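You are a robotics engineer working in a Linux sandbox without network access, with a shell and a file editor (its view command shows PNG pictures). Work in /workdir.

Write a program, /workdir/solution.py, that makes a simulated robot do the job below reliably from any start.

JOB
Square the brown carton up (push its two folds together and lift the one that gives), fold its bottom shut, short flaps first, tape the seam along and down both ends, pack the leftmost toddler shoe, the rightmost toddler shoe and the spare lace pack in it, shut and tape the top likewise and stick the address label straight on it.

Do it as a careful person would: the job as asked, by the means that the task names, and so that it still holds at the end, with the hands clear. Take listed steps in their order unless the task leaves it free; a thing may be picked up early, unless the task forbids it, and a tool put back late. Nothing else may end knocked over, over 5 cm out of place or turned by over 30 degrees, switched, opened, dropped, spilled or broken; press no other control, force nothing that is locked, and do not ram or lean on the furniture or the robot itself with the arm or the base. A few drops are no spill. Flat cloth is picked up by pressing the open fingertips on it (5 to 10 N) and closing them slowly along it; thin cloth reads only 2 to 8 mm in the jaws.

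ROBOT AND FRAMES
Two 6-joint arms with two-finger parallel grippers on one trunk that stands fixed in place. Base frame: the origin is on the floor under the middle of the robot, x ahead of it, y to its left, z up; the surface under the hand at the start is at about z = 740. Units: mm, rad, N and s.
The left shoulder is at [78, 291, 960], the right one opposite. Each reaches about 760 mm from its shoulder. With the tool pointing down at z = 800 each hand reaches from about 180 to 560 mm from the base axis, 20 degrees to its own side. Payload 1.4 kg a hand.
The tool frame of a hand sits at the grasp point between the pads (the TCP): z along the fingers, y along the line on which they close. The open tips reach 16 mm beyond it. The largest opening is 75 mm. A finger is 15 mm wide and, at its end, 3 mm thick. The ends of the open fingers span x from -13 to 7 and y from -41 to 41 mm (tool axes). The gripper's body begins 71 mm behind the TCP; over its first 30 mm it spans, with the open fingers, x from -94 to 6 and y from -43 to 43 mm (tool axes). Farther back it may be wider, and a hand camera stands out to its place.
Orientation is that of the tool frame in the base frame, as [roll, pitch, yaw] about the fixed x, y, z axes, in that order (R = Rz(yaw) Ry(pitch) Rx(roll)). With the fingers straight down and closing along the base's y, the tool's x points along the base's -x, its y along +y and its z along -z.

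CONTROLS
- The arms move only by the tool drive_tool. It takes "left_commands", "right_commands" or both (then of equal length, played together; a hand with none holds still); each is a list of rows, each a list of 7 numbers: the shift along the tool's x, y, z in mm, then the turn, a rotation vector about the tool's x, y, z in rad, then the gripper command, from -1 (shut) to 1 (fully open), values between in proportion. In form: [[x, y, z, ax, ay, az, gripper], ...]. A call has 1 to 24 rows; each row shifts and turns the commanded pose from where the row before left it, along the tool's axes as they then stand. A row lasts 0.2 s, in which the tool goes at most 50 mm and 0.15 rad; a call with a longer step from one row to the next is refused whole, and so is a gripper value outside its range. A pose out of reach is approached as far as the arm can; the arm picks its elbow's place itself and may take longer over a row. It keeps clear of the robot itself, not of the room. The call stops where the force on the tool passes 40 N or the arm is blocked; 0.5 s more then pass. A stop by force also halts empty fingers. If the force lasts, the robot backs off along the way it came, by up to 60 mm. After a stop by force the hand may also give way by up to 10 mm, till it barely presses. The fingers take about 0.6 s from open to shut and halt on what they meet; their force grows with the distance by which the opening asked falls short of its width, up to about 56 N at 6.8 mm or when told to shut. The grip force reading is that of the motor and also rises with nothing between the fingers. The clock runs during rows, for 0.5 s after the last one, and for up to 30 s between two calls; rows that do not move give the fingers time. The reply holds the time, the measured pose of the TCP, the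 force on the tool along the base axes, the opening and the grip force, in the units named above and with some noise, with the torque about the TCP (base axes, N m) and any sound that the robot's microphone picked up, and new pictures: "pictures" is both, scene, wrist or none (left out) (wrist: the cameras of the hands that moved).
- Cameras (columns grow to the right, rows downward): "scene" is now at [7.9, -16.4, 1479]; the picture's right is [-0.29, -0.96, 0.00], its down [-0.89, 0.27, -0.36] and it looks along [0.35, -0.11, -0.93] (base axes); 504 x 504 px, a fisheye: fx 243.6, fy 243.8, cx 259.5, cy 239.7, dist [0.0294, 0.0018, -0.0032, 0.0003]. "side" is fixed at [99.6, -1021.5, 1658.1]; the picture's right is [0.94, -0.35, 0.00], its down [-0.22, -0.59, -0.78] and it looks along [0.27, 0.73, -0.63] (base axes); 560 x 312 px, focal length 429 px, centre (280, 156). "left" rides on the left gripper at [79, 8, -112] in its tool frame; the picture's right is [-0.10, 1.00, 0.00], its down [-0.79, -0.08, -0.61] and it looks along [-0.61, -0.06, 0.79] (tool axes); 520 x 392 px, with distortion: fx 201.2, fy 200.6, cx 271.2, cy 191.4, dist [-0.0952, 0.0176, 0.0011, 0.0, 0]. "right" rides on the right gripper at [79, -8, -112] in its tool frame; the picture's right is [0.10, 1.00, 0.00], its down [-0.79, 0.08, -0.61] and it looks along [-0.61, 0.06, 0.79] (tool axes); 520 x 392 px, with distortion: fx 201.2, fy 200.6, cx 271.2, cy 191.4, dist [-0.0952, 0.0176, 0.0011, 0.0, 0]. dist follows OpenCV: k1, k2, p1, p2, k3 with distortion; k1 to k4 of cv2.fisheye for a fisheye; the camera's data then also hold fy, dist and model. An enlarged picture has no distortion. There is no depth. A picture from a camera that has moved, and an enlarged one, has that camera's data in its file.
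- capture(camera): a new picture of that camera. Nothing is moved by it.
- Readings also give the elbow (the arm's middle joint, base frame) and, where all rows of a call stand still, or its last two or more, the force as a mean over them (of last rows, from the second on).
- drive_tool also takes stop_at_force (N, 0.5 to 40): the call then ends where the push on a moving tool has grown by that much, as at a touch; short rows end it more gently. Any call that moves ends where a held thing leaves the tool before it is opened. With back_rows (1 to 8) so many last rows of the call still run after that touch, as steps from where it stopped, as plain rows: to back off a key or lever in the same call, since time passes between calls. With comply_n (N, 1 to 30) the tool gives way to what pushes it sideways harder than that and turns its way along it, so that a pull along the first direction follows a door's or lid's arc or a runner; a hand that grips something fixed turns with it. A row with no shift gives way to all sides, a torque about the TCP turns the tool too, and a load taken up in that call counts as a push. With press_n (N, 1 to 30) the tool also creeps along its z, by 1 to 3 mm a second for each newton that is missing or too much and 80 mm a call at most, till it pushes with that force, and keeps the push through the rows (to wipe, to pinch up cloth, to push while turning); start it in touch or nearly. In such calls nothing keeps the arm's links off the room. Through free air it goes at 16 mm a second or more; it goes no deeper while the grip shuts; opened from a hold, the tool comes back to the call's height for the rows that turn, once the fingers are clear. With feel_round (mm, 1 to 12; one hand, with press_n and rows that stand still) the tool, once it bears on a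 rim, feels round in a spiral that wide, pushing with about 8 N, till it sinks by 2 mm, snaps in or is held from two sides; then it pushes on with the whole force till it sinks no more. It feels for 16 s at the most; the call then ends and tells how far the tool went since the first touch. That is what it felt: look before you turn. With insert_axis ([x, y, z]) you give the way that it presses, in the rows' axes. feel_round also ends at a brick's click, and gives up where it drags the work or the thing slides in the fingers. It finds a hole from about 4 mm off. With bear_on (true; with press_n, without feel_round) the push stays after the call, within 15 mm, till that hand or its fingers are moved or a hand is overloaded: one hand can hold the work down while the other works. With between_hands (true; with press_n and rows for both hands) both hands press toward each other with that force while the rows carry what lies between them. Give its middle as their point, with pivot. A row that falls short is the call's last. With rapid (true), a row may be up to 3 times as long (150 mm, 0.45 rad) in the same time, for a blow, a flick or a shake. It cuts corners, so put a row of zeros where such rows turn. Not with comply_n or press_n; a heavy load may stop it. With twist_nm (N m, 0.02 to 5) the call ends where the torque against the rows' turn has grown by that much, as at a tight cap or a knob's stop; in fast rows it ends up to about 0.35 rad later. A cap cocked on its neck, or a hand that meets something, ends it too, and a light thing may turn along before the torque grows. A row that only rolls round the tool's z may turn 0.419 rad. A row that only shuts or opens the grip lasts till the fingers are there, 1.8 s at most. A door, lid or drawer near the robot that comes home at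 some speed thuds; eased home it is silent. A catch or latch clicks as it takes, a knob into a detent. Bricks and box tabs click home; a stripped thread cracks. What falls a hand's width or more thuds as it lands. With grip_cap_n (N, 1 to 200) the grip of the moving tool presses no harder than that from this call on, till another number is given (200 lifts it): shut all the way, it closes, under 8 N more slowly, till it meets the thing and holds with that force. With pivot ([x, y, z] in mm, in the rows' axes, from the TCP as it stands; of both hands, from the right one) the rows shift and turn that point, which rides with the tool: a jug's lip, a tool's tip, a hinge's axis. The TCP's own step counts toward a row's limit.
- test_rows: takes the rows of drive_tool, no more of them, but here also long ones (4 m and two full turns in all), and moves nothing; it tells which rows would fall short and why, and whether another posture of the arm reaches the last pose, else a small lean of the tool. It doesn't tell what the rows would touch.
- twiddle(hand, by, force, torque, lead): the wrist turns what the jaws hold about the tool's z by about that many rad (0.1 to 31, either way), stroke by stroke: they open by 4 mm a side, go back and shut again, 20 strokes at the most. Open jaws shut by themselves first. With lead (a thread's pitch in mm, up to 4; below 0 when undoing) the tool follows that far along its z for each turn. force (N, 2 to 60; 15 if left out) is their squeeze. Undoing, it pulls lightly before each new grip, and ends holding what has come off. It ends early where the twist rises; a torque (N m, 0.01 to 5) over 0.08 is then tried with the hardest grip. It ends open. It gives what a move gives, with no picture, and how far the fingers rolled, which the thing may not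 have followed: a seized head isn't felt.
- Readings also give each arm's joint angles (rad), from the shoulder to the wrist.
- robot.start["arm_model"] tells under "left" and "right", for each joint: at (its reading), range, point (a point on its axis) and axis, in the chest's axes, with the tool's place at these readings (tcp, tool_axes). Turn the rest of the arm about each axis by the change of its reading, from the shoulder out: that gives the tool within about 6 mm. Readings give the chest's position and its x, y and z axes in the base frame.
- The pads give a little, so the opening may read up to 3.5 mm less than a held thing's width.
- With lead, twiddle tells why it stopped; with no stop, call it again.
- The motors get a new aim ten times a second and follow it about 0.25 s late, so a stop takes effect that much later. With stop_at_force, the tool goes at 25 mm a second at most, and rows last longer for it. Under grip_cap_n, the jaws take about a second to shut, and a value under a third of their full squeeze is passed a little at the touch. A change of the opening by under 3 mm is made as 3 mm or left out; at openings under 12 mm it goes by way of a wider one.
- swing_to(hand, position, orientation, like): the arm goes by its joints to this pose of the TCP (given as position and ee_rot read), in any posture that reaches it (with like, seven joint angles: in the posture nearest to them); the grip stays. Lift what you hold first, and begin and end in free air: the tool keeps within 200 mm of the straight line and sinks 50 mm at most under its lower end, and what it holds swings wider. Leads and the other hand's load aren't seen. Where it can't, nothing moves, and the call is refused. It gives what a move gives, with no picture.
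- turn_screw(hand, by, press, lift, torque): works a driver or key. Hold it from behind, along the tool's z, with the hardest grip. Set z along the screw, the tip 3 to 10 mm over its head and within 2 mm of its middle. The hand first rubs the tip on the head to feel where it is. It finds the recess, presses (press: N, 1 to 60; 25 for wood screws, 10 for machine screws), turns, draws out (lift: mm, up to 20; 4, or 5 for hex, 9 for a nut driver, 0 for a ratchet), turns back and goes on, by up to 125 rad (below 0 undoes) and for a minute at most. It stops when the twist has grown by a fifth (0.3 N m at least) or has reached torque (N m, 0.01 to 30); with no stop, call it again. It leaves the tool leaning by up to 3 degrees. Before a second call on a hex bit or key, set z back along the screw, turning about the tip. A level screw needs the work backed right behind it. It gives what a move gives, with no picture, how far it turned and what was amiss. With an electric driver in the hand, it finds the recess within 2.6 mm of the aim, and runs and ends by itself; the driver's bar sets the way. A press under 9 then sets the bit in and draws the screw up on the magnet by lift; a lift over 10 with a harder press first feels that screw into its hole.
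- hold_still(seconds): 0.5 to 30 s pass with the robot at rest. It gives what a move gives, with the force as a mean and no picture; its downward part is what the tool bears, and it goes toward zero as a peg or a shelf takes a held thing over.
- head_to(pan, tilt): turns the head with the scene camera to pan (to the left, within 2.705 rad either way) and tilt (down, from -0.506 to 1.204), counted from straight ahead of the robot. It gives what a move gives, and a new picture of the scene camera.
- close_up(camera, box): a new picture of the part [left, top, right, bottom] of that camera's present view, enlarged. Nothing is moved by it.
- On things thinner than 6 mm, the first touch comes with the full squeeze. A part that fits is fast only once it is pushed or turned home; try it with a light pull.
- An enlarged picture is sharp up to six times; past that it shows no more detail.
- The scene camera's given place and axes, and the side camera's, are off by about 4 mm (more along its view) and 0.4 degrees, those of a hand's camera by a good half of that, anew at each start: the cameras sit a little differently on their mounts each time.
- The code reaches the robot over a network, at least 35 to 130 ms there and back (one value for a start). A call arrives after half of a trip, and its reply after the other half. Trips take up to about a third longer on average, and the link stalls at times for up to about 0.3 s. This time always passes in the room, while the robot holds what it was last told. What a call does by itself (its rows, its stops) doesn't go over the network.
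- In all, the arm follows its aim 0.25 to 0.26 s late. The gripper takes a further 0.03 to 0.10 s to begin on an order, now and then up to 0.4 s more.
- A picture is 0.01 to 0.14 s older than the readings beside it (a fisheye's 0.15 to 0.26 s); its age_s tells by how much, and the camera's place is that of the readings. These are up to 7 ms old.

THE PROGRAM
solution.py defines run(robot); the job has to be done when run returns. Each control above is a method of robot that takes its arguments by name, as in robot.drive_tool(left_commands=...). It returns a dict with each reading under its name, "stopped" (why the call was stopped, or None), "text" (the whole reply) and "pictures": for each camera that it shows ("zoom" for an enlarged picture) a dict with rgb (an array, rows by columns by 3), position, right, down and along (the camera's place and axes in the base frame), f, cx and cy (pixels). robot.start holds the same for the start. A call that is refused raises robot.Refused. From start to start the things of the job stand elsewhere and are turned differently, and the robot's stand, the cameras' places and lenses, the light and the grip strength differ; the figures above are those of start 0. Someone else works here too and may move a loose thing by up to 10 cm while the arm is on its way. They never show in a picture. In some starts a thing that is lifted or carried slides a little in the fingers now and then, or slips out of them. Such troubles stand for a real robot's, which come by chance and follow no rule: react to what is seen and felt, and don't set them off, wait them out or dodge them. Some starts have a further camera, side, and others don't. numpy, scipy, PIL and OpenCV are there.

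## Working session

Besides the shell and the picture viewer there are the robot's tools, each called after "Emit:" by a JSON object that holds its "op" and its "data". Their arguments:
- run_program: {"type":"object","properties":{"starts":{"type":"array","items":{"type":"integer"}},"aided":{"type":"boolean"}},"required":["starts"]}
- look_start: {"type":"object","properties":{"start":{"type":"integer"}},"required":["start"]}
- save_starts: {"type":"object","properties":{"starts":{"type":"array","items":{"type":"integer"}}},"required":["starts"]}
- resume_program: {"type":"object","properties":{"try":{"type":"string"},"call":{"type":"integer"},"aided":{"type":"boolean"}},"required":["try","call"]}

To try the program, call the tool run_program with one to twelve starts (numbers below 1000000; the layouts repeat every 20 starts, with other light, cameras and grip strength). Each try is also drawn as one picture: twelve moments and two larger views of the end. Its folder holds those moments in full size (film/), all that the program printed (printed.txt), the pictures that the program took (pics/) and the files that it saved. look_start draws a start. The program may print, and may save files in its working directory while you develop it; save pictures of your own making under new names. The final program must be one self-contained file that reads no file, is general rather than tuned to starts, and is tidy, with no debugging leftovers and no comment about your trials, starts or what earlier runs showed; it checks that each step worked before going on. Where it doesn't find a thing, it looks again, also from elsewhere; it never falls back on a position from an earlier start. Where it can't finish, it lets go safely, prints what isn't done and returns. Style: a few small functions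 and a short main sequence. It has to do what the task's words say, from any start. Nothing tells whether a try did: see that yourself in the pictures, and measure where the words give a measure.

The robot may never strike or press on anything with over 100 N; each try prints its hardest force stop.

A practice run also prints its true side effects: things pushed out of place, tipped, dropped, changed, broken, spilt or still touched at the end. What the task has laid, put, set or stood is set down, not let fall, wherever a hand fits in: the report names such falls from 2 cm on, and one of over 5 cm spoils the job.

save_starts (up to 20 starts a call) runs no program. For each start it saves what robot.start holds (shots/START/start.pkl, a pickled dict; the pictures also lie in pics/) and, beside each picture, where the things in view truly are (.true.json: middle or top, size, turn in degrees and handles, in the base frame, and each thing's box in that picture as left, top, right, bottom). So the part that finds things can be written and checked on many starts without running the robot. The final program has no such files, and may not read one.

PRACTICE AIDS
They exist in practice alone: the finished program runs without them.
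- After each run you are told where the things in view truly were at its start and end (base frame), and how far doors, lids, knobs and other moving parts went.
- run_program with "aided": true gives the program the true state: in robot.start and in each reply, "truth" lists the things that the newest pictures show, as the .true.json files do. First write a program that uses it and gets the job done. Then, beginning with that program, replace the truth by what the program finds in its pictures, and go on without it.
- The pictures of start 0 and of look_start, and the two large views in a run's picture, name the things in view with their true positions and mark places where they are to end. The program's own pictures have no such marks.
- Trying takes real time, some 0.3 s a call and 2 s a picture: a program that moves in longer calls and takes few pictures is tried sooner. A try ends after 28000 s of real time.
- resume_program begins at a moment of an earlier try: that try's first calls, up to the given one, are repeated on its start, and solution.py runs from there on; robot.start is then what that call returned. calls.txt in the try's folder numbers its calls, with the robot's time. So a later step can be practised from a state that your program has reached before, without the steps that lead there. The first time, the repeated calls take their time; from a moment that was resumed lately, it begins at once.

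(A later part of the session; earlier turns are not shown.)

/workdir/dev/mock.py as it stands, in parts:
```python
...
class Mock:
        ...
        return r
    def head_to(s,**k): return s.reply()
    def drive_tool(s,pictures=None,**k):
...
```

```bash
cd /workdir && sed -i 's/^    def head_to(s,\*\*k): return s.reply()/&\n    swing_to=head_to/' dev/mock.py
(timeout 550 python3 tools/t_all.py 3,4,14 10 13 18 3 14 > /tmp/a.txt 2>&1 &  NEAR=1 timeout 550 python3 tools/t_all.py 14 11 16 9 19 14 15 6 7 > /tmp/b.txt 2>&1; wait); cat /tmp/a.txt /tmp/b.txt | sed 's/  */ /g; s/\(stand_up\|lead\|wedge_square\|fold\|fold_right_flap\|steer\|hold_shut\|turn_on_[a-z]*\):[0-9]*-[a-z]*-[lr] -\?[0-9]*([-0-9.]*) //g' | cut -c1-260 | tail -14
```

```text
10/3 (316,-66,740,-90) r-gun 2@9 | 10/14 g0/32/3 | 
13/3 (332,-122,740,-90) l-feeder -6@3 | 13/4 lean-l 9@0 | 13/14 g0/4/8 lean-l 30@11 | 
18/3 (316,-98,740,-90) | 18/14 g0/40/3 | 
3/3 (340,-130,740,-90) | 3/14 g0/40/3 | 
14/3 (340,-162,740,-90) | 14/4 lean-l 8@0 | 14/14 g0/40/3 | 
11/14 g0/25/4 rest_hands:33-travel-r 20(37..202) lean-l 19@11 | 
16/14 g180/25/11 rest_hands:33-travel-r 22(37..283) lean-l 11@0 | 
9/14 g0/40/3 rest_hands:33-travel-r 20(37..202) lean-l 12@0 | 
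19/14 g0/40/3 rest_hands:33-travel-r 21(38..261) | 
14/14 g0/40/3 rest_hands:33-travel-r 22(39..284) | 
15/14 g0/40/3 rest_hands:33-travel-r 21(38..261) | 
6/14 g180/32/3 rest_hands:33-travel-r 20(37..202) lean-l 13@0 | 
7/14 g0/44/4 rest_hands:33-travel-r 21(38..230) | 
```

Emit:
{"op": "run_program", "data": {"starts": [201,204,209,211,213,216,212,210,214,200,202,206], "aided": true}}

```text
start 201: the program ran to its end; ended at 1189 s after 646 calls; force stops 0; side effects: none; picture: runs/105_start201/film.png
truly, at the start (base frame, mm): toddler shoe middle [593.0, 121.0, 771.0], turned -120.0 degrees; brown carton inside top [451.0, -115.0, 828.0], turned -148.0 degrees; toddler shoe middle [548.0, 36.0, 771.0], turned -142.0 degrees; spare lace pack middle [519.0, 246.0, 754.0], turned -28.0 degrees; address label middle [738.0, 28.0, 815.0], turned -142.0 degrees; brown carton back bottom flap middle [281.0, -163.0, 752.0], turned to 0.0 degrees (shut 90.0, open 0.0); brown carton right bottom flap middle [253.0, -185.0, 745.0], turned to -0.0 degrees (shut 90.0, open 0.0); brown carton back wall middle [331.0, -243.0, 752.0], turned to 178.0 degrees (shut 90.0, open 0.0); brown carton front bottom flap middle [425.0, -73.0, 742.0], turned to 0.0 degrees (shut 90.0, open 0.0); brown carton left bottom flap middle [457.0, -58.0, 749.0], turned to 0.0 degrees (shut 90.0, open 0.0); brown carton back top flap middle [381.0, -323.0, 752.0], turned to 0.0 degrees (shut 90.0, open 0.0); brown carton left wall middle [505.0, -134.0, 749.0], turned to 2.0 degrees (shut 90.0, open 0.0); brown carton front top flap middle [525.0, -233.0, 742.0], turned to 0.0 degrees (shut 90.0, open 0.0); brown carton left top flap middle [552.0, -211.0, 749.0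], turned to 0.0 degrees (shut 90.0, open 0.0); red tape gun middle [324.0, -558.0, 769.0], turned 39.0 degrees
truly, at the end (base frame, mm): brown carton middle [368.0, -244.0, 792.0], turned 132.0 degrees; toddler shoe middle [488.0, -194.0, 778.0], turned -138.0 degrees; brown carton inside top [432.0, -186.0, 748.0], turned 132.0 degrees; toddler shoe middle [441.0, -239.0, 779.0], turned -137.0 degrees; spare lace pack middle [490.0, -236.0, 792.0], turned -45.0 degrees; address label middle [409.0, -226.0, 845.0], turned -136.0 degrees; red tape gun middle [323.0, -559.0, 769.0], turned 38.0 degrees; shoe wipe middle [149.0, -724.0, 747.0], its own corners [[143.0, -716.0, 749.0], [143.0, -727.0, 744.0], [155.0, -735.0, 746.0], [156.0, -727.0, 741.0]], 49% lying open; brown carton front top flap middle [400.0, -215.0, 843.0], turned to 89.6 degrees (shut 90.0, open 0.0)
truly, parts that move: brown carton back bottom flap turns from 90 (shut) to 0 (open) degrees: 0 at the start, -30.1 to 90.3 on the way, 90 at the end; brown carton right bottom flap turns from 90 (shut) to 0 (open) degrees: -0 at the start, -1 to 159.6 on the way, 89.7 at the end; brown carton back wall turns from 90 (shut) to 0 (open) degrees: 178 at the start, 45 to 178 on the way, 90.7 at the end; brown carton front bottom flap turns from 90 (shut) to 0 (open) degrees: 0 at the start, 0 to 90.3 on the way, 90 at the end; brown carton left bottom flap turns from 90 (shut) to 0 (open) degrees: 0 at the start, 0 to 158 on the way, 89.7 at the end; brown carton back top flap turns from 90 (shut) to 0 (open) degrees: 0 at the start, -1.1 to 90.3 on the way, 90.2 at the end; brown carton left wall turns from 90 (shut) to 0 (open) degrees: 2 at the start, 2 to 135 on the way, 89.3 at the end; brown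 carton front top flap turns from 90 (shut) to 0 (open) degrees: 0 at the start, 0 to 89.8 on the way, 89.6 at the end

start 204: the program ran to its end; ended at 1078 s after 558 calls; force stops 0; side effects: shoe carton back top is still touched; lace pack was dropped, not set down; spare lace pack was let fall 8 cm into its place; picture: runs/105_start204/film.png
truly, at the start (base frame, mm): toddler shoe middle [625.0, 13.0, 771.0], turned -142.0 degrees; brown carton inside top [355.0, -106.0, 828.0], turned -145.0 degrees; toddler shoe middle [551.0, -38.0, 771.0], turned -148.0 degrees; spare lace pack middle [563.0, 138.0, 754.0], turned -80.0 degrees; address label middle [675.0, -147.0, 815.0], turned -145.0 degrees; brown carton front bottom flap middle [327.0, -66.0, 742.0], turned to 0.0 degrees (shut 90.0, open 0.0); brown carton left bottom flap middle [359.0, -49.0, 749.0], turned to 0.0 degrees (shut 90.0, open 0.0); brown carton left wall middle [409.0, -123.0, 749.0], turned to 2.0 degrees (shut 90.0, open 0.0); brown carton back bottom flap middle [187.0, -162.0, 752.0], turned to 0.0 degrees (shut 90.0, open 0.0); brown carton back wall middle [241.0, -239.0, 752.0], turned to 178.0 degrees (shut 90.0, open 0.0); brown carton front top flap middle [434.0, -220.0, 742.0], turned to 0.0 degrees (shut 90.0, open 0.0); brown carton left top flap middle [460.0, -197.0, 749.0], turned to 0.0 degrees (shut 90.0, open 0.0); brown carton back top flap middle [294.0, -317.0, 752.0], turned to 0.0 degrees (shut 90.0, open 0.0); label feeder middle [689.0, -168.0, 777.0], turned -145.0 degrees
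truly, at the end (base frame, mm): brown carton middle [414.0, -270.0, 792.0], turned 128.0 degrees; toddler shoe middle [527.0, -221.0, 778.0], turned -141.0 degrees; brown carton inside top [482.0, -217.0, 748.0], turned 128.0 degrees; toddler shoe middle [488.0, -271.0, 779.0], turned -139.0 degrees; spare lace pack middle [551.0, -259.0, 797.0], turned -48.0 degrees; address label middle [675.0, -147.0, 815.0], turned -145.0 degrees; brown carton left top flap middle [556.0, -311.0, 882.0], turned to -1.4 degrees (shut 90.0, open 0.0); brown carton back top flap middle [548.0, -157.0, 886.0], turned to -1.9 degrees (shut 90.0, open 0.0); brown carton left wall middle [555.0, -310.0, 792.0], turned to 87.8 degrees (shut 90.0, open 0.0); brown carton front top flap middle [414.0, -269.0, 886.0], turned to 0.9 degrees (shut 90.0, open 0.0); brown carton back wall middle [547.0, -158.0, 792.0], turned to 92.2 degrees (shut 90.0, open 0.0); brown carton left bottom flap middle [527.0, -277.0, 745.0], turned to 89.7 degrees (shut 90.0, open 0.0); brown carton back bottom flap middle [513.0, -185.0, 742.0], turned to 90.0 degrees (shut 90.0, open 0.0); brown carton front bottom flap middle [448.0, -243.0, 742.0], turned to 90.0 degrees (shut 90.0, open 0.0); brown carton right top flap middle [405.0, -117.0, 882.0], turned to -0.9 degrees (shut 90.0, open 0.0); brown carton right bottom flap middle [434.0, -151.0, 745.0], turned to 89.7 degrees (shut 90.0, open 0.0)
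truly, parts that move: brown carton front bottom flap turns from 90 (shut) to 0 (open) degrees: 0 at the start, 0 to 90.4 on the way, 90 at the end; brown carton left bottom flap turns from 90 (shut) to 0 (open) degrees: 0 at the start, 0 to 158.7 on the way, 89.7 at the end; brown carton left wall turns from 90 (shut) to 0 (open) degrees: 2 at the start, 2 to 135 on the way, 87.8 at the end; brown carton back bottom flap turns from 90 (shut) to 0 (open) degrees: 0 at the start, -28.7 to 90.3 on the way, 90 at the end; brown carton back wall turns from 90 (shut) to 0 (open) degrees: 178 at the start, 45 to 178 on the way, 92.2 at the end; brown carton front top flap turns from 90 (shut) to 0 (open) degrees: 0 at the start, -0.4 to 2.1 on the way, 0.9 at the end; brown carton left top flap turns from 90 (shut) to 0 (open) degrees: 0 at the start, -1.5 to 1.4 on the way, -1.4 at the end; brown carton back top flap turns from 90 (shut) to 0 (open) degrees: 0 at the start, -3 to 2.9 on the way, -1.9 at the end
Trouble: the tape gun isn't where it was
Trouble: the lace pack hasn't gone into the carton
Trouble: the lace pack hasn't gone into the carton
Trouble: the lace pack hasn't gone into the carton
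Trouble: the lace pack hasn't gone into the carton
Trouble: an arm fell short
Trouble: an arm fell short
TROUBLE gave up

start 209: the program ran to its end; ended at 865 s after 475 calls; force stops 0; side effects: toddler left was dropped, not set down; toddler shoe was let fall 8 cm into its place; picture: runs/105_start209/film.png
truly, at the start (base frame, mm): toddler shoe middle [691.0, -25.0, 771.0], turned -150.0 degrees; brown carton inside top [324.0, -48.0, 828.0], turned -142.0 degrees; toddler shoe middle [583.0, -84.0, 771.0], turned -173.0 degrees; spare lace pack middle [580.0, 84.0, 754.0], turned -132.0 degrees; address label middle [711.0, -232.0, 815.0], turned -180.0 degrees; brown carton back top flap middle [277.0, -262.0, 752.0], turned to 0.0 degrees (shut 90.0, open 0.0); brown carton back wall middle [219.0, -188.0, 752.0], turned to 178.0 degrees (shut 90.0, open 0.0); brown carton front top flap middle [410.0, -156.0, 742.0], turned to 0.0 degrees (shut 90.0, open 0.0); brown carton left top flap middle [435.0, -131.0, 749.0], turned to 0.0 degrees (shut 90.0, open 0.0); brown carton left wall middle [379.0, -61.0, 749.0], turned to 2.0 degrees (shut 90.0, open 0.0); brown carton left bottom flap middle [323.0, 9.0, 749.0], turned to 0.0 degrees (shut 90.0, open 0.0); brown carton front bottom flap middle [293.0, -9.0, 742.0], turned to 0.0 degrees (shut 90.0, open 0.0); brown carton back bottom flap middle [160.0, -115.0, 752.0], turned to 0.0 degrees (shut 90.0, open 0.0); red tape gun middle [248.0, -510.0, 769.0], turned 21.0 degrees; label feeder middle [711.0, -258.0, 777.0], turned -180.0 degrees
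truly, at the end (base frame, mm): brown carton middle [379.0, -212.0, 792.0], turned 138.0 degrees; toddler shoe middle [633.0, -39.0, 771.0], turned -154.0 degrees; brown carton inside top [437.0, -147.0, 748.0], turned 138.0 degrees; toddler shoe middle [584.0, -82.0, 771.0], turned -170.0 degrees; spare lace pack middle [580.0, 83.0, 754.0], turned -132.0 degrees; address label middle [711.0, -232.0, 815.0], turned -180.0 degrees; red tape gun middle [250.0, -510.0, 769.0], turned 21.0 degrees; brown carton front top flap middle [379.0, -212.0, 886.0], turned to 0.2 degrees (shut 90.0, open 0.0); shoe wipe middle [-86.0, -610.0, 747.0], its own corners [[-87.0, -600.0, 749.0], [-92.0, -610.0, 744.0], [-84.0, -622.0, 746.0], [-80.0, -615.0, 741.0]], 49% lying open
truly, parts that move: brown carton back top flap turns from 90 (shut) to 0 (open) degrees: 0 at the start, -0.5 to 1.8 on the way, -0.5 at the end; brown carton back wall turns from 90 (shut) to 0 (open) degrees: 178 at the start, 45 to 178 on the way, 92.2 at the end; brown carton front top flap turns from 90 (shut) to 0 (open) degrees: 0 at the start, 0 to 1.4 on the way, 0.2 at the end; brown carton left top flap turns from 90 (shut) to 0 (open) degrees: 0 at the start, -14.9 to 0.7 on the way, -14 at the end; brown carton left wall turns from 90 (shut) to 0 (open) degrees: 2 at the start, 2 to 135 on the way, 87.8 at the end; brown carton left bottom flap turns from 90 (shut) to 0 (open) degrees: 0 at the start, 0 to 162.1 on the way, 90 at the end; brown carton front bottom flap turns from 90 (shut) to 0 (open) degrees: 0 at the start, -1.4 to 90.4 on the way, 90.2 at the end; brown carton back bottom flap turns from 90 (shut) to 0 (open) degrees: 0 at the start, -27.9 to 90.3 on the way, 90.2 at the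 end
Trouble: the shoe hasn't gone into the carton
Trouble: stopped in row 6 (left hand): the held thing left the tool; the commanded pose is now the measured one
Trouble: the shoe isn't where it was
Trouble: the shoe isn't where it was
Trouble: the shoe isn't where it was
Trouble: an arm fell short
TROUBLE gave up

start 211: the program ran to its end; ended at 1059 s after 580 calls; force stops 0; side effects: none; picture: runs/105_start211/film.png
truly, at the start (base frame, mm): toddler shoe middle [616.0, -38.0, 771.0], turned -144.0 degrees; brown carton inside top [343.0, -150.0, 828.0], turned -147.0 degrees; toddler shoe middle [541.0, -87.0, 771.0], turned -150.0 degrees; spare lace pack middle [526.0, 75.0, 754.0], turned -131.0 degrees; address label middle [661.0, -199.0, 815.0], turned -147.0 degrees; brown carton back wall middle [225.0, -280.0, 752.0], turned to 178.0 degrees (shut 90.0, open 0.0); brown carton back top flap middle [276.0, -359.0, 752.0], turned to 0.0 degrees (shut 90.0, open 0.0); brown carton back bottom flap middle [174.0, -201.0, 752.0], turned to 0.0 degrees (shut 90.0, open 0.0); brown carton front top flap middle [419.0, -266.0, 742.0], turned to 0.0 degrees (shut 90.0, open 0.0); brown carton left wall middle [397.0, -168.0, 749.0], turned to 2.0 degrees (shut 90.0, open 0.0); brown carton left top flap middle [446.0, -244.0, 749.0], turned to 0.0 degrees (shut 90.0, open 0.0); brown carton front bottom flap middle [316.0, -109.0, 742.0], turned to 0.0 degrees (shut 90.0, open 0.0); brown carton left bottom flap middle [348.0, -93.0, 749.0], turned to 0.0 degrees (shut 90.0, open 0.0); red tape gun middle [84.0, -580.0, 769.0], turned 33.0 degrees; carton leaflet middle [530.0, -593.0, 873.0], turned -147.0 degrees; label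 feeder middle [676.0, -221.0, 777.0], turned -147.0 degrees
truly, at the end (base frame, mm): brown carton middle [317.0, -289.0, 793.0], turned 134.0 degrees; toddler shoe middle [433.0, -234.0, 779.0], turned -134.0 degrees; brown carton inside top [379.0, -228.0, 748.0], turned 134.0 degrees; toddler shoe middle [392.0, -280.0, 779.0], turned -132.0 degrees; spare lace pack middle [563.0, 29.0, 754.0], turned -135.0 degrees; address label middle [661.0, -199.0, 815.0], turned -147.0 degrees; red tape gun middle [86.0, -580.0, 769.0], turned 32.0 degrees; brown carton front top flap middle [318.0, -288.0, 887.0], turned to 0.9 degrees (shut 90.0, open 0.0); brown carton left top flap middle [463.0, -313.0, 883.0], turned to -1.5 degrees (shut 90.0, open 0.0); brown carton right top flap middle [293.0, -139.0, 883.0], turned to 1.0 degrees (shut 90.0, open 0.0); carton leaflet middle [530.0, -593.0, 873.0], turned -147.0 degrees; brown carton front bottom flap middle [348.0, -259.0, 742.0], turned to 89.7 degrees (shut 90.0, open 0.0); brown carton left wall middle [462.0, -313.0, 793.0], turned to 87.8 degrees (shut 90.0, open 0.0)
truly, parts that move: brown carton back wall turns from 90 (shut) to 0 (open) degrees: 178 at the start, 45 to 178 on the way, 92.2 at the end; brown carton back top flap turns from 90 (shut) to 0 (open) degrees: 0 at the start, -0.6 to 23.8 on the way, 9.3 at the end; brown carton back bottom flap turns from 90 (shut) to 0 (open) degrees: 0 at the start, -30.2 to 90.3 on the way, 90 at the end; brown carton front top flap turns from 90 (shut) to 0 (open) degrees: 0 at the start, -0.7 to 1.6 on the way, 0.9 at the end; brown carton left wall turns from 90 (shut) to 0 (open) degrees: 2 at the start, 2 to 135 on the way, 87.8 at the end;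 brown carton left top flap turns from 90 (shut) to 0 (open) degrees: 0 at the start, -2.6 to 1.4 on the way, -1.5 at the end; brown carton front bottom flap turns from 90 (shut) to 0 (open) degrees: 0 at the start, 0 to 89.8 on the way, 89.7 at the end; brown carton left bottom flap turns from 90 (shut) to 0 (open) degrees: 0 at the start, 0 to 159.8 on the way, 89.8 at the end
Trouble: stopped in row 8 (right hand): the held thing left the tool; the commanded pose is now the measured one
Trouble: the lace pack hasn't gone into the carton
Trouble: the left hand missed the lace pack
Trouble: something is in the way of a hand
Trouble: something is in the way of a hand
Trouble: something is in the way of a hand
Trouble: the lace pack hasn't gone into the carton
TROUBLE gave up

start 213: the program ran to its end; ended at 250 s after 147 calls; force stops 0; side effects: none; picture: runs/105_start213/film.png
truly, at the start (base frame, mm): brown carton middle [396.0, 23.0, 742.0], turned -75.0 degrees; toddler shoe middle [363.0, 347.0, 771.0], turned -113.0 degrees; brown carton inside top [353.0, 11.0, 828.0], turned -75.0 degrees; toddler shoe middle [344.0, 223.0, 771.0], turned -93.0 degrees; spare lace pack middle [221.0, 252.0, 754.0], turned 59.0 degrees; address label middle [562.0, 134.0, 815.0], turned -97.0 degrees; brown carton front bottom flap middle [305.0, -2.0, 742.0], turned to 0.0 degrees (shut 90.0, open 0.0); brown carton left bottom flap middle [300.0, 33.0, 749.0], turned to 0.0 degrees (shut 90.0, open 0.0); brown carton left wall middle [387.0, 57.0, 749.0], turned to 2.0 degrees (shut 90.0, open 0.0); brown carton back bottom flap middle [349.0, -166.0, 752.0], turned to 0.0 degrees (shut 90.0, open 0.0); brown carton back wall middle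 [440.0, -142.0, 752.0], turned to 178.0 degrees (shut 90.0, open 0.0); brown carton left top flap middle [474.0, 80.0, 749.0], turned to 0.0 degrees (shut 90.0, open 0.0); brown carton front top flap middle [487.0, 47.0, 742.0], turned to 0.0 degrees (shut 90.0, open 0.0); brown carton back top flap middle [530.0, -118.0, 752.0], turned to 0.0 degrees (shut 90.0, open 0.0); label feeder middle [588.0, 131.0, 777.0], turned -97.0 degrees
truly, at the end (base frame, mm): toddler shoe middle [363.0, 347.0, 771.0], turned -113.0 degrees; brown carton inside top [358.0, 8.0, 828.0], turned -81.0 degrees; toddler shoe middle [344.0, 223.0, 771.0], turned -93.0 degrees; spare lace pack middle [221.0, 252.0, 754.0], turned 59.0 degrees; address label middle [562.0, 134.0, 815.0], turned -97.0 degrees; brown carton left bottom flap middle [307.0, 35.0, 749.0], turned to 0.0 degrees (shut 90.0, open 0.0); shoe wipe middle [378.0, -657.0, 747.0], its own corners [[369.0, -652.0, 749.0], [375.0, -662.0, 744.0], [388.0, -664.0, 746.0], [385.0, -656.0, 741.0]], 49% lying open; brown carton left wall middle [396.0, 49.0, 749.0], turned to 2.0 degrees (shut 90.0, open 0.0); brown carton front bottom flap middle [309.0, 0.0, 742.0], turned to 0.0 degrees (shut 90.0, open 0.0)
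truly, parts that move: brown carton front bottom flap turns from 90 (shut) to 0 (open) degrees: 0 at the start, 0 to 0 on the way, 0 at the end; brown carton left bottom flap turns from 90 (shut) to 0 (open) degrees: 0 at the start, 0 to 0 on the way, 0 at the end; brown carton left wall turns from 90 (shut) to 0 (open) degrees: 2 at the start, 2 to 2 on the way, 2 at the end; brown carton back bottom flap turns from 90 (shut) to 0 (open) degrees: 0 at the start, 0 to 0.4 on the way, 0.4 at the end; brown carton back wall turns from 90 (shut) to 0 (open) degrees: 178 at the start, 178 to 178 on the way, 178 at the end; brown carton left top flap turns from 90 (shut) to 0 (open) degrees: 0 at the start, 0 to 0 on the way, 0 at the end; brown carton front top flap turns from 90 (shut) to 0 (open) degrees: 0 at the start, 0 to 0 on the way, 0 at the end; brown carton back top flap turns from 90 (shut) to 0 (open) degrees: 0 at the start, 0 to 0 on the way, 0 at the end
Trouble: something is in the way of a hand
Trouble: something is in the way of a hand
Trouble: something is in the way of a hand
Trouble: something is in the way of a hand
Trouble: something is in the way of a hand
Trouble: something is in the way of a hand
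TROUBLE gave up

start 216: the program ran to its end; ended at 1572 s after 934 calls; force stops 0; side effects: none; picture: runs/105_start216/film.png
truly, at the start (base frame, mm): toddler shoe middle [535.0, 156.0, 771.0], turned -134.0 degrees; brown carton inside top [360.0, -90.0, 828.0], turned -109.0 degrees; toddler shoe middle [468.0, 67.0, 771.0], turned -128.0 degrees; spare lace pack middle [369.0, 140.0, 754.0], turned 39.0 degrees; address label middle [669.0, -21.0, 815.0], turned -131.0 degrees; brown carton back bottom flap middle [258.0, -235.0, 752.0], turned to 0.0 degrees (shut 90.0, open 0.0); brown carton left bottom flap middle [328.0, -42.0, 749.0], turned to 0.0 degrees (shut 90.0, open 0.0); brown carton back wall middle [347.0, -265.0, 752.0], turned to 178.0 degrees (shut 90.0, open 0.0); brown carton front bottom flap middle [313.0, -74.0, 742.0], turned to 0.0 degrees (shut 90.0, open 0.0); brown carton left wall middle [413.0, -71.0, 749.0], turned to 2.0 degrees (shut 90.0, open 0.0); brown carton back top flap middle [436.0, -295.0, 752.0], turned to 0.0 degrees (shut 90.0, open 0.0); brown carton front top flap middle [491.0, -134.0, 742.0], turned to 0.0 degrees (shut 90.0, open 0.0); brown carton left top flap middle [498.0, -100.0, 749.0], turned to 0.0 degrees (shut 90.0, open 0.0); carton leaflet middle [621.0, -360.0, 873.0], turned -130.0 degrees
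truly, at the end (base frame, mm): brown carton middle [362.0, -155.0, 792.0], turned 136.0 degrees; toddler shoe middle [476.0, -98.0, 778.0], turned -136.0 degrees; brown carton inside top [422.0, -93.0, 748.0], turned 136.0 degrees; toddler shoe middle [432.0, -149.0, 779.0], turned -136.0 degrees; spare lace pack middle [480.0, -142.0, 791.0], turned 137.0 degrees; address label middle [669.0, -21.0, 815.0], turned -131.0 degrees; red tape gun middle [239.0, -526.0, 769.0], turned 30.0 degrees; shoe wipe middle [52.0, -703.0, 747.0], its own corners [[47.0, -695.0, 749.0], [47.0, -706.0, 744.0], [59.0, -714.0, 746.0], [60.0, -706.0, 741.0]], 49% lying open; brown carton right wall middle [335.0, -6.0, 792.0], turned to 89.2 degrees (shut 90.0, open 0.0); brown carton right top flap middle [366.0, -36.0, 836.0], turned to 93.5 degrees (shut 90.0, open 0.0)
truly, parts that move: brown carton back bottom flap turns from 90 (shut) to 0 (open) degrees: 0 at the start, -29.2 to 90.3 on the way, 90 at the end; brown carton left bottom flap turns from 90 (shut) to 0 (open) degrees: 0 at the start, 0 to 160.8 on the way, 89.7 at the end; brown carton back wall turns from 90 (shut) to 0 (open) degrees: 178 at the start, 45 to 178 on the way, 90.8 at the end; brown carton front bottom flap turns from 90 (shut) to 0 (open) degrees: 0 at the start, 0 to 90.4 on the way, 90 at the end; brown carton left wall turns from 90 (shut) to 0 (open) degrees: 2 at the start, 2 to 135 on the way, 89.2 at the end; brown carton back top flap turns from 90 (shut) to 0 (open) degrees: 0 at the start, -1.1 to 90.3 on the way, 90.3 at the end; brown carton front top flap turns from 90 (shut) to 0 (open) degrees: 0 at the start, -1.8 to 90.2 on the way, 90 at the end; brown carton left top flap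 turns from 90 (shut) to 0 (open) degrees: 0 at the start, -10.9 to 98.2 on the way, 90 at the end
Trouble: the tape doesn't cover the seam
Trouble: the tape doesn't cover the seam
Trouble: the tape doesn't cover the seam
Trouble: the tape doesn't cover the seam
Trouble: the tape gun isn't where it was
Trouble: the tape gun isn't where it was
TROUBLE gave up

start 212: the program ran to its end; ended at 958 s after 526 calls; force stops 0; side effects: none; picture: runs/105_start212/film.png
truly, at the start (base frame, mm): toddler shoe middle [754.0, 61.0, 771.0], turned -154.0 degrees; brown carton inside top [477.0, -117.0, 828.0], turned -149.0 degrees; toddler shoe middle [647.0, -16.0, 771.0], turned -147.0 degrees; spare lace pack middle [623.0, 146.0, 754.0], turned -81.0 degrees; address label middle [765.0, -127.0, 815.0], turned -135.0 degrees; brown carton back bottom flap middle [306.0, -163.0, 752.0], turned to 0.0 degrees (shut 90.0, open 0.0); brown carton right bottom flap middle [278.0, -184.0, 745.0], turned to -0.0 degrees (shut 90.0, open 0.0); brown carton back wall middle [354.0, -243.0, 752.0], turned to 178.0 degrees (shut 90.0, open 0.0); brown carton front bottom flap middle [451.0, -75.0, 742.0], turned to 0.0 degrees (shut 90.0, open 0.0); brown carton back top flap middle [403.0, -324.0, 752.0], turned to 0.0 degrees (shut 90.0, open 0.0); brown carton left bottom flap middle [483.0, -60.0, 749.0], turned to 0.0 degrees (shut 90.0, open 0.0); brown carton left wall middle [530.0, -137.0, 749.0], turned to 2.0 degrees (shut 90.0, open 0.0); brown carton front top flap middle [548.0, -236.0, 742.0], turned to 0.0 degrees (shut 90.0, open 0.0); red tape gun middle [231.0, -458.0, 769.0], turned 11.0 degrees; brown carton left top flap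 middle [576.0, -214.0, 749.0], turned to 0.0 degrees (shut 90.0, open 0.0)
truly, at the end (base frame, mm): brown carton middle [485.0, -180.0, 793.0], turned 153.0 degrees; toddler shoe middle [681.0, 50.0, 771.0], turned -159.0 degrees; brown carton inside top [525.0, -103.0, 748.0], turned 153.0 degrees; toddler shoe middle [641.0, -15.0, 771.0], turned -144.0 degrees; spare lace pack middle [610.0, 149.0, 754.0], turned -91.0 degrees; address label middle [765.0, -127.0, 815.0], turned -135.0 degrees; red tape gun middle [240.0, -460.0, 769.0], turned 9.0 degrees; shoe wipe middle [-50.0, -538.0, 747.0], its own corners [[-51.0, -528.0, 749.0], [-56.0, -539.0, 744.0], [-48.0, -550.0, 746.0], [-44.0, -543.0, 741.0]], 49% lying open; yellow tub middle [-21.0, -700.0, 767.0], turned -58.0 degrees
truly, parts that move: brown carton back bottom flap turns from 90 (shut) to 0 (open) degrees: 0 at the start, -24.6 to 90.3 on the way, 90.2 at the end; brown carton right bottom flap turns from 90 (shut) to 0 (open) degrees: -0 at the start, -3.9 to 159.5 on the way, 89.9 at the end; brown carton back wall turns from 90 (shut) to 0 (open) degrees: 178 at the start, 45 to 178 on the way, 92.2 at the end; brown carton front bottom flap turns from 90 (shut) to 0 (open) degrees: 0 at the start, -2.2 to 89.8 on the way, 89.8 at the end; brown carton back top flap turns from 90 (shut) to 0 (open) degrees: 0 at the start, -0.5 to 1.9 on the way, -0.5 at the end; brown carton left bottom flap turns from 90 (shut) to 0 (open) degrees: 0 at the start, 0 to 159.8 on the way, 89.9 at the end; brown carton left wall turns from 90 (shut) to 0 (open) degrees: 2 at the start, 2 to 135 on the way, 87.8 at the end; brown carton front top flap turns from 90 (shut) to 0 (open) degrees: 0 at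 the start, 0 to 4.2 on the way, 0.6 at the end
Trouble: an arm fell short
Trouble: the shoe hasn't gone into the carton
Trouble: the shoe isn't where it was
Trouble: the shoe isn't where it was
Trouble: the shoe hasn't gone into the carton
Trouble: the shoe isn't where it was
Trouble: the shoe isn't where it was
TROUBLE gave up

start 210: the program ran to its end; ended at 1141 s after 653 calls; force stops 0; side effects: none; picture: runs/105_start210/film.png
truly, at the start (base frame, mm): toddler shoe middle [574.0, 270.0, 771.0], turned -112.0 degrees; brown carton inside top [331.0, 4.0, 828.0], turned -102.0 degrees; toddler shoe middle [498.0, 157.0, 771.0], turned -126.0 degrees; spare lace pack middle [444.0, 300.0, 754.0], turned -126.0 degrees; address label middle [642.0, 90.0, 815.0], turned -144.0 degrees; brown carton front bottom flap middle [283.0, 14.0, 742.0], turned to 0.0 degrees (shut 90.0, open 0.0); brown carton left bottom flap middle [294.0, 48.0, 749.0], turned to 0.0 degrees (shut 90.0, open 0.0); brown carton back bottom flap middle [247.0, -152.0, 752.0], turned to 0.0 degrees (shut 90.0, open 0.0); brown carton left wall middle [382.0, 29.0, 749.0], turned to 2.0 degrees (shut 90.0, open 0.0); brown carton back wall middle [339.0, -171.0, 752.0], turned to 178.0 degrees (shut 90.0, open 0.0); brown carton front top flap middle [466.0, -25.0, 742.0], turned to 0.0 degrees (shut 90.0, open 0.0); brown carton left top flap middle [470.0, 10.0, 749.0], turned to 0.0 degrees (shut 90.0, open 0.0); brown carton back top flap middle [431.0, -191.0, 752.0], turned to 0.0 degrees (shut 90.0, open 0.0); red tape gun middle [353.0, -396.0, 769.0], turned 38.0 degrees; label feeder middle [657.0, 69.0, 777.0], turned -144.0 degrees
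truly, at the end (base frame, mm): brown carton middle [386.0, -206.0, 792.0], turned 136.0 degrees; toddler shoe middle [498.0, -147.0, 778.0], turned -137.0 degrees; brown carton inside top [446.0, -143.0, 748.0], turned 136.0 degrees; toddler shoe middle [463.0, -194.0, 779.0], turned -138.0 degrees; spare lace pack middle [508.0, -192.0, 801.0], turned 137.0 degrees; address label middle [414.0, -168.0, 845.0], turned -134.0 degrees; shoe wipe middle [118.0, -632.0, 747.0], its own corners [[113.0, -623.0, 749.0], [113.0, -635.0, 744.0], [125.0, -642.0, 746.0], [126.0, -634.0, 741.0]], 49% lying open; red tape gun middle [358.0, -399.0, 769.0], turned 36.0 degrees; yellow tub middle [214.0, -766.0, 767.0], turned -33.0 degrees; unlaced sneaker middle [18.0, -801.0, 800.0], turned 147.0 degrees
truly, parts that move: brown carton front bottom flap turns from 90 (shut) to 0 (open) degrees: 0 at the start, -1.7 to 90.4 on the way, 90 at the end; brown carton left bottom flap turns from 90 (shut) to 0 (open) degrees: 0 at the start, 0 to 164.1 on the way, 89.7 at the end; brown carton back bottom flap turns from 90 (shut) to 0 (open) degrees: 0 at the start, -29.1 to 90.3 on the way, 90 at the end; brown carton left wall turns from 90 (shut) to 0 (open) degrees: 2 at the start, 2 to 135 on the way, 89.1 at the end; brown carton back wall turns from 90 (shut) to 0 (open) degrees: 178 at the start, 45 to 178 on the way, 90.9 at the end; brown carton front top flap turns from 90 (shut) to 0 (open) degrees: 0 at the start, 0 to 90.3 on the way, 90.1 at the end; brown carton left top flap turns from 90 (shut) to 0 (open) degrees: 0 at the start, -2.2 to 98.1 on the way, 89.9 at the end; brown carton back top flap turns from 90 (shut) to 0 (open) degrees: 0 at the start, -0.8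 to 90.3 on the way, 90.2 at the end

start 214: the program ran to its end; ended at 1021 s after 550 calls; force stops 0; side effects: none; picture: runs/105_start214/film.png
truly, at the start (base frame, mm): brown carton middle [395.0, -25.0, 742.0], turned -96.0 degrees; toddler shoe middle [419.0, 314.0, 771.0], turned -83.0 degrees; brown carton inside top [351.0, -20.0, 828.0], turned -96.0 degrees; toddler shoe middle [484.0, 159.0, 771.0], turned -104.0 degrees; spare lace pack middle [309.0, 202.0, 754.0], turned -87.0 degrees; address label middle [638.0, 111.0, 815.0], turned -89.0 degrees; brown carton front bottom flap middle [302.0, -15.0, 742.0], turned to 0.0 degrees (shut 90.0, open 0.0); brown carton left bottom flap middle [309.0, 19.0, 749.0], turned to 0.0 degrees (shut 90.0, open 0.0); brown carton back bottom flap middle [284.0, -184.0, 752.0], turned to 0.0 degrees (shut 90.0, open 0.0); brown carton left wall middle [399.0, 10.0, 749.0], turned to 2.0 degrees (shut 90.0, open 0.0); brown carton back wall middle [377.0, -194.0, 752.0], turned to 178.0 degrees (shut 90.0, open 0.0); brown carton front top flap middle [488.0, -35.0, 742.0], turned to 0.0 degrees (shut 90.0, open 0.0); brown carton left top flap middle [488.0, 0.0, 749.0], turned to 0.0 degrees (shut 90.0, open 0.0); brown carton back top flap middle [470.0, -204.0, 752.0], turned to 0.0 degrees (shut 90.0, open 0.0); label feeder middle [664.0, 112.0, 777.0], turned -89.0 degrees
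truly, at the end (base frame, mm): brown carton middle [356.0, -125.0, 792.0], turned 137.0 degrees; toddler shoe middle [463.0, -61.0, 779.0], turned -132.0 degrees; brown carton inside top [415.0, -61.0, 748.0], turned 137.0 degrees; toddler shoe middle [426.0, -119.0, 779.0], turned -133.0 degrees; spare lace pack middle [309.0, 202.0, 754.0], turned -87.0 degrees; address label middle [638.0, 111.0, 815.0], turned -89.0 degrees; brown carton right top flap middle [325.0, 22.0, 882.0], turned to 1.2 degrees (shut 90.0, open 0.0); brown carton right wall middle [325.0, 22.0, 792.0], turned to 89.3 degrees (shut 90.0, open 0.0); brown carton back top flap middle [472.0, 5.0, 886.0], turned to -0.1 degrees (shut 90.0, open 0.0); red tape gun middle [484.0, -480.0, 769.0], turned 83.0 degrees; shoe wipe middle [392.0, -705.0, 747.0], its own corners [[383.0, -700.0, 749.0], [388.0, -710.0, 744.0], [402.0, -712.0, 746.0], [400.0, -704.0, 741.0]], 49% lying open; brown carton right bottom flap middle [356.0, -7.0, 746.0], turned to 90.0 degrees (shut 90.0, open 0.0)
truly, parts that move: brown carton front bottom flap turns from 90 (shut) to 0 (open) degrees: 0 at the start, -1 to 90.5 on the way, 90.3 at the end; brown carton left bottom flap turns from 90 (shut) to 0 (open) degrees: 0 at the start, 0 to 162.5 on the way, 90 at the end; brown carton back bottom flap turns from 90 (shut) to 0 (open) degrees: 0 at the start, -28.4 to 90.4 on the way, 90.3 at the end; brown carton left wall turns from 90 (shut) to 0 (open) degrees: 2 at the start, 2 to 135 on the way, 89.3 at the end; brown carton back wall turns from 90 (shut) to 0 (open) degrees: 178 at the start, 45 to 178 on the way, 90.7 at the end; brown carton front top flap turns from 90 (shut) to 0 (open) degrees: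 0 at the start, -0.6 to 1.5 on the way, 0 at the end; brown carton left top flap turns from 90 (shut) to 0 (open) degrees: 0 at the start, 0 to 1.6 on the way, 0.4 at the end; brown carton back top flap turns from 90 (shut) to 0 (open) degrees: 0 at the start, -0.3 to 2.5 on the way, -0.1 at the end
Trouble: the carton doesn't open
Trouble: the carton doesn't open
Trouble: the lace pack isn't where it was
Trouble: the lace pack isn't where it was
Trouble: the lace pack isn't where it was
Trouble: the lace pack isn't where it was
Trouble: the lace pack isn't where it was
Trouble: the lace pack isn't where it was
TROUBLE gave up

start 200: the program ran to its end; ended at 1194 s after 673 calls; force stops 1, the hardest at 40 N; side effects: none; picture: runs/105_start200/film.png
truly, at the start (base frame, mm): toddler shoe middle [511.0, 138.0, 771.0], turned -123.0 degrees; brown carton inside top [297.0, -66.0, 828.0], turned -126.0 degrees; toddler shoe middle [458.0, 65.0, 771.0], turned -129.0 degrees; spare lace pack middle [656.0, 110.0, 754.0], turned -42.0 degrees; address label middle [611.0, 4.0, 815.0], turned -126.0 degrees; brown carton back wall middle [234.0, -230.0, 752.0], turned to 178.0 degrees (shut 90.0, open 0.0); brown carton left wall middle [354.0, -64.0, 749.0], turned to 2.0 degrees (shut 90.0, open 0.0); brown carton back top flap middle [311.0, -285.0, 752.0], turned to 0.0 degrees (shut 90.0, open 0.0); brown carton front top flap middle [410.0, -147.0, 742.0], turned to 0.0 degrees (shut 90.0, open 0.0); brown carton back bottom flap middle [158.0, -175.0, 752.0], turned to 0.0 degrees (shut 90.0, open 0.0); brown carton left top flap middle [427.0, -116.0, 749.0], turned to 0.0 degrees (shut 90.0, open 0.0); brown carton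 front bottom flap middle [257.0, -37.0, 742.0], turned to 0.0 degrees (shut 90.0, open 0.0); brown carton left bottom flap middle [281.0, -11.0, 749.0], turned to 0.0 degrees (shut 90.0, open 0.0); label feeder middle [633.0, -11.0, 777.0], turned -126.0 degrees; carton leaflet middle [632.0, -411.0, 873.0], turned -126.0 degrees; red tape gun middle [212.0, -561.0, 769.0], turned 54.0 degrees
truly, at the end (base frame, mm): brown carton middle [352.0, -210.0, 792.0], turned 133.0 degrees; toddler shoe middle [473.0, -160.0, 779.0], turned -141.0 degrees; brown carton inside top [416.0, -151.0, 748.0], turned 133.0 degrees; toddler shoe middle [423.0, -203.0, 779.0], turned -146.0 degrees; spare lace pack middle [470.0, -203.0, 790.0], turned -53.0 degrees; address label middle [388.0, -184.0, 845.0], turned -136.0 degrees; red tape gun middle [209.0, -563.0, 769.0], turned 53.0 degrees; shoe wipe middle [38.0, -703.0, 747.0], its own corners [[32.0, -694.0, 749.0], [32.0, -705.0, 744.0], [44.0, -713.0, 746.0], [45.0, -705.0, 741.0]], 49% lying open; brown carton front top flap middle [384.0, -181.0, 843.0], turned to 90.1 degrees (shut 90.0, open 0.0)
truly, parts that move: brown carton back wall turns from 90 (shut) to 0 (open) degrees: 178 at the start, 45 to 178 on the way, 90.8 at the end; brown carton left wall turns from 90 (shut) to 0 (open) degrees: 2 at the start, 2 to 135 on the way, 89.2 at the end; brown carton back top flap turns from 90 (shut) to 0 (open) degrees: 0 at the start, -1.5 to 90.3 on the way, 90.2 at the end; brown carton front top flap turns from 90 (shut) to 0 (open) degrees: 0 at the start, -0.1 to 90.3 on the way, 90.1 at the end; brown carton back bottom flap turns from 90 (shut) to 0 (open) degrees: 0 at the start, -29.9 to 90.3 on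 the way, 90 at the end; brown carton left top flap turns from 90 (shut) to 0 (open) degrees: 0 at the start, -3.6 to 96.4 on the way, 89.9 at the end; brown carton front bottom flap turns from 90 (shut) to 0 (open) degrees: 0 at the start, -1.7 to 90.4 on the way, 90 at the end; brown carton left bottom flap turns from 90 (shut) to 0 (open) degrees: 0 at the start, 0 to 162.9 on the way, 89.7 at the end
Trouble: stopped in row 23 (left hand): the force on the tool passed its limit at 40 N (the readings are from after the stop); the commanded pose is now the measured one

start 202: the program ran to its end; ended at 1019 s after 563 calls; force stops 0; side effects: none; picture: runs/105_start202/film.png
truly, at the start (base frame, mm): toddler shoe middle [526.0, -23.0, 771.0], turned -140.0 degrees; brown carton inside top [263.0, -156.0, 828.0], turned -143.0 degrees; toddler shoe middle [455.0, -77.0, 771.0], turned -146.0 degrees; spare lace pack middle [412.0, 104.0, 754.0], turned 46.0 degrees; address label middle [584.0, -180.0, 815.0], turned -143.0 degrees; brown carton left top flap middle [372.0, -241.0, 749.0], turned to 0.0 degrees (shut 90.0, open 0.0); brown carton left wall middle [318.0, -170.0, 749.0], turned to 2.0 degrees (shut 90.0, open 0.0); brown carton front top flap middle [347.0, -266.0, 742.0], turned to 0.0 degrees (shut 90.0, open 0.0); brown carton left bottom flap middle [263.0, -98.0, 749.0], turned to 0.0 degrees (shut 90.0, open 0.0); brown carton front bottom flap middle [233.0, -116.0, 742.0], turned to 0.0 degrees (shut 90.0, open 0.0); brown carton back top flap middle [212.0, -369.0, 752.0], turned to 0.0 degrees (shut 90.0, open 0.0); brown carton back wall middle [155.0, -294.0, 752.0], turned to 178.0 degrees (shut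 90.0, open 0.0); brown carton back bottom flap middle [98.0, -220.0, 752.0], turned to 0.0 degrees (shut 90.0, open 0.0); label feeder middle [599.0, -201.0, 777.0], turned -143.0 degrees; carton leaflet middle [482.0, -583.0, 873.0], turned -143.0 degrees
truly, at the end (base frame, mm): brown carton middle [277.0, -283.0, 792.0], turned 113.0 degrees; toddler shoe middle [402.0, -275.0, 779.0], turned -155.0 degrees; brown carton inside top [357.0, -250.0, 748.0], turned 113.0 degrees; toddler shoe middle [345.0, -304.0, 779.0], turned -153.0 degrees; spare lace pack middle [392.0, -316.0, 793.0], turned -61.0 degrees; address label middle [584.0, -180.0, 815.0], turned -143.0 degrees; brown carton front top flap middle [277.0, -283.0, 886.0], turned to 0.5 degrees (shut 90.0, open 0.0); red tape gun middle [38.0, -606.0, 769.0], turned 36.0 degrees; brown carton left top flap middle [385.0, -320.0, 844.0], turned to 83.1 degrees (shut 90.0, open 0.0); brown carton left wall middle [403.0, -359.0, 792.0], turned to 87.7 degrees (shut 90.0, open 0.0); carton leaflet middle [493.0, -591.0, 873.0], turned -143.0 degrees; brown carton back top flap middle [411.0, -220.0, 878.0], turned to 36.6 degrees (shut 90.0, open 0.0); brown carton left bottom flap middle [385.0, -320.0, 745.0], turned to 89.7 degrees (shut 90.0, open 0.0); brown carton front bottom flap middle [317.0, -267.0, 742.0], turned to 90.0 degrees (shut 90.0, open 0.0); brown carton right top flap middle [327.0, -174.0, 836.0], turned to 94.5 degrees (shut 90.0, open 0.0)
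truly, parts that move: brown carton left top flap turns from 90 (shut) to 0 (open) degrees: 0 at the start, -1.5 to 94.6 on the way, 83.1 at the end; brown carton left wall turns from 90 (shut) to 0 (open) degrees: 2 at the start, 2 to 135 on the way, 87.7 at the end; brown carton front top flap turns from 90 (shut) to 0 (open) degrees: 0 at the start, 0 to 1.5 on the way, 0.5 at the end; brown carton left bottom flap turns from 90 (shut) to 0 (open) degrees: 0 at the start, 0 to 162.7 on the way, 89.7 at the end; brown carton front bottom flap turns from 90 (shut) to 0 (open) degrees: 0 at the start, 0 to 90.1 on the way, 90 at the end; brown carton back top flap turns from 90 (shut) to 0 (open) degrees: 0 at the start, -1.4 to 70.7 on the way, 36.6 at the end; brown carton back wall turns from 90 (shut) to 0 (open) degrees: 178 at the start, 45 to 178 on the way, 92.3 at the end; brown carton back bottom flap turns from 90 (shut) to 0 (open) degrees: 0 at the start, -30.3 to 90.3 on the way, 90 at the end
Trouble: an arm fell short
Trouble: the left hand missed the flap
Trouble: the left hand missed the flap
Trouble: the left hand missed the flap
Trouble: the left hand missed the flap
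Trouble: the left hand missed the flap
TROUBLE gave up

start 206: the program ran to its end; ended at 1481 s after 854 calls; force stops 0; side effects: parcel gun is still touched; picture: runs/105_start206/film.png
truly, at the start (base frame, mm): toddler shoe middle [585.0, 53.0, 771.0], turned -135.0 degrees; brown carton inside top [288.0, -121.0, 828.0], turned -107.0 degrees; toddler shoe middle [472.0, 11.0, 771.0], turned -118.0 degrees; spare lace pack middle [477.0, 171.0, 754.0], turned 84.0 degrees; address label middle [614.0, -145.0, 815.0], turned -96.0 degrees; brown carton left wall middle [341.0, -100.0, 749.0], turned to 2.0 degrees (shut 90.0, open 0.0); brown carton left bottom flap middle [255.0, -74.0, 749.0], turned to 0.0 degrees (shut 90.0, open 0.0); brown carton front bottom flap middle [241.0, -107.0, 742.0], turned to 0.0 degrees (shut 90.0, open 0.0); brown carton left top flap middle [427.0, -126.0, 749.0], turned to 0.0 degrees (shut 90.0, open 0.0); brown carton front top flap middle [421.0, -161.0, 742.0], turned to 0.0 degrees (shut 90.0, open 0.0); brown carton back wall middle [282.0, -297.0, 752.0], turned to 178.0 degrees (shut 90.0, open 0.0); brown carton back bottom flap middle [192.0, -270.0, 752.0], turned to 0.0 degrees (shut 90.0, open 0.0); brown carton back top flap middle [372.0, -324.0, 752.0], turned to 0.0 degrees (shut 90.0, open 0.0); brown carton right wall middle [272.0, -330.0, 745.0], turned to 2.0 degrees (shut 90.0, open 0.0); brown carton right top flap middle [358.0, -356.0, 745.0], turned to -0.0 degrees (shut 90.0, open 0.0); label feeder middle [640.0, -147.0, 777.0], turned -96.0 degrees
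truly, at the end (base frame, mm): brown carton middle [389.0, -239.0, 792.0], turned 115.0 degrees; toddler shoe middle [514.0, -224.0, 779.0], turned -144.0 degrees; brown carton inside top [468.0, -203.0, 748.0], turned 115.0 degrees; toddler shoe middle [452.0, -262.0, 779.0], turned -151.0 degrees; spare lace pack middle [500.0, -272.0, 796.0], turned -59.0 degrees; address label middle [614.0, -145.0, 815.0], turned -96.0 degrees; red tape gun middle [259.0, -302.0, 822.0], turned 144.0 degrees; shoe wipe middle [24.0, -749.0, 747.0], its own corners [[20.0, -740.0, 749.0], [19.0, -752.0, 744.0], [29.0, -761.0, 746.0], [31.0, -752.0, 741.0]], 49% lying open; brown carton front top flap middle [428.0, -221.0, 843.0], turned to 90.1 degrees (shut 90.0, open 0.0); carton leaflet middle [556.0, -511.0, 873.0], turned -145.0 degrees
truly, parts that move: brown carton left wall turns from 90 (shut) to 0 (open) degrees: 2 at the start, 2 to 135 on the way, 89.2 at the end; brown carton left bottom flap turns from 90 (shut) to 0 (open) degrees: 0 at the start, 0 to 164.7 on the way, 89.7 at the end; brown carton front bottom flap turns from 90 (shut) to 0 (open) degrees: 0 at the start, -1 to 90.4 on the way, 90 at the end; brown carton left top flap turns from 90 (shut) to 0 (open) degrees: 0 at the start, -2.5 to 100.6 on the way, 90 at the end; brown carton front top flap turns from 90 (shut) to 0 (open) degrees: 0 at the start, -1.3 to 90.3 on the way, 90.1 at the end; brown carton back wall turns from 90 (shut) to 0 (open) degrees: 178 at the start, 45 to 178 on the way, 90.8 at the end; brown carton back bottom flap turns from 90 (shut) to 0 (open) degrees: 0 at the start, -29.9 to 90.3 on the way, 90 at the end; brown carton back top flap turns from 90 (shut) to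 0 (open) degrees: 0 at the start, -1.6 to 90.3 on the way, 90.2 at the end
Trouble: the tape gun isn't where it was
Trouble: stopped in row 5 (left hand): the held thing left the tool; the commanded pose is now the measured one
Trouble: the tape doesn't cover the seam
Trouble: no tape ran off at the carton's left end
Trouble: an arm fell short
Trouble: something is in the way of a hand
Trouble: the tape gun isn't where it was
Trouble: something is in the way of a hand
TROUBLE gave up
```

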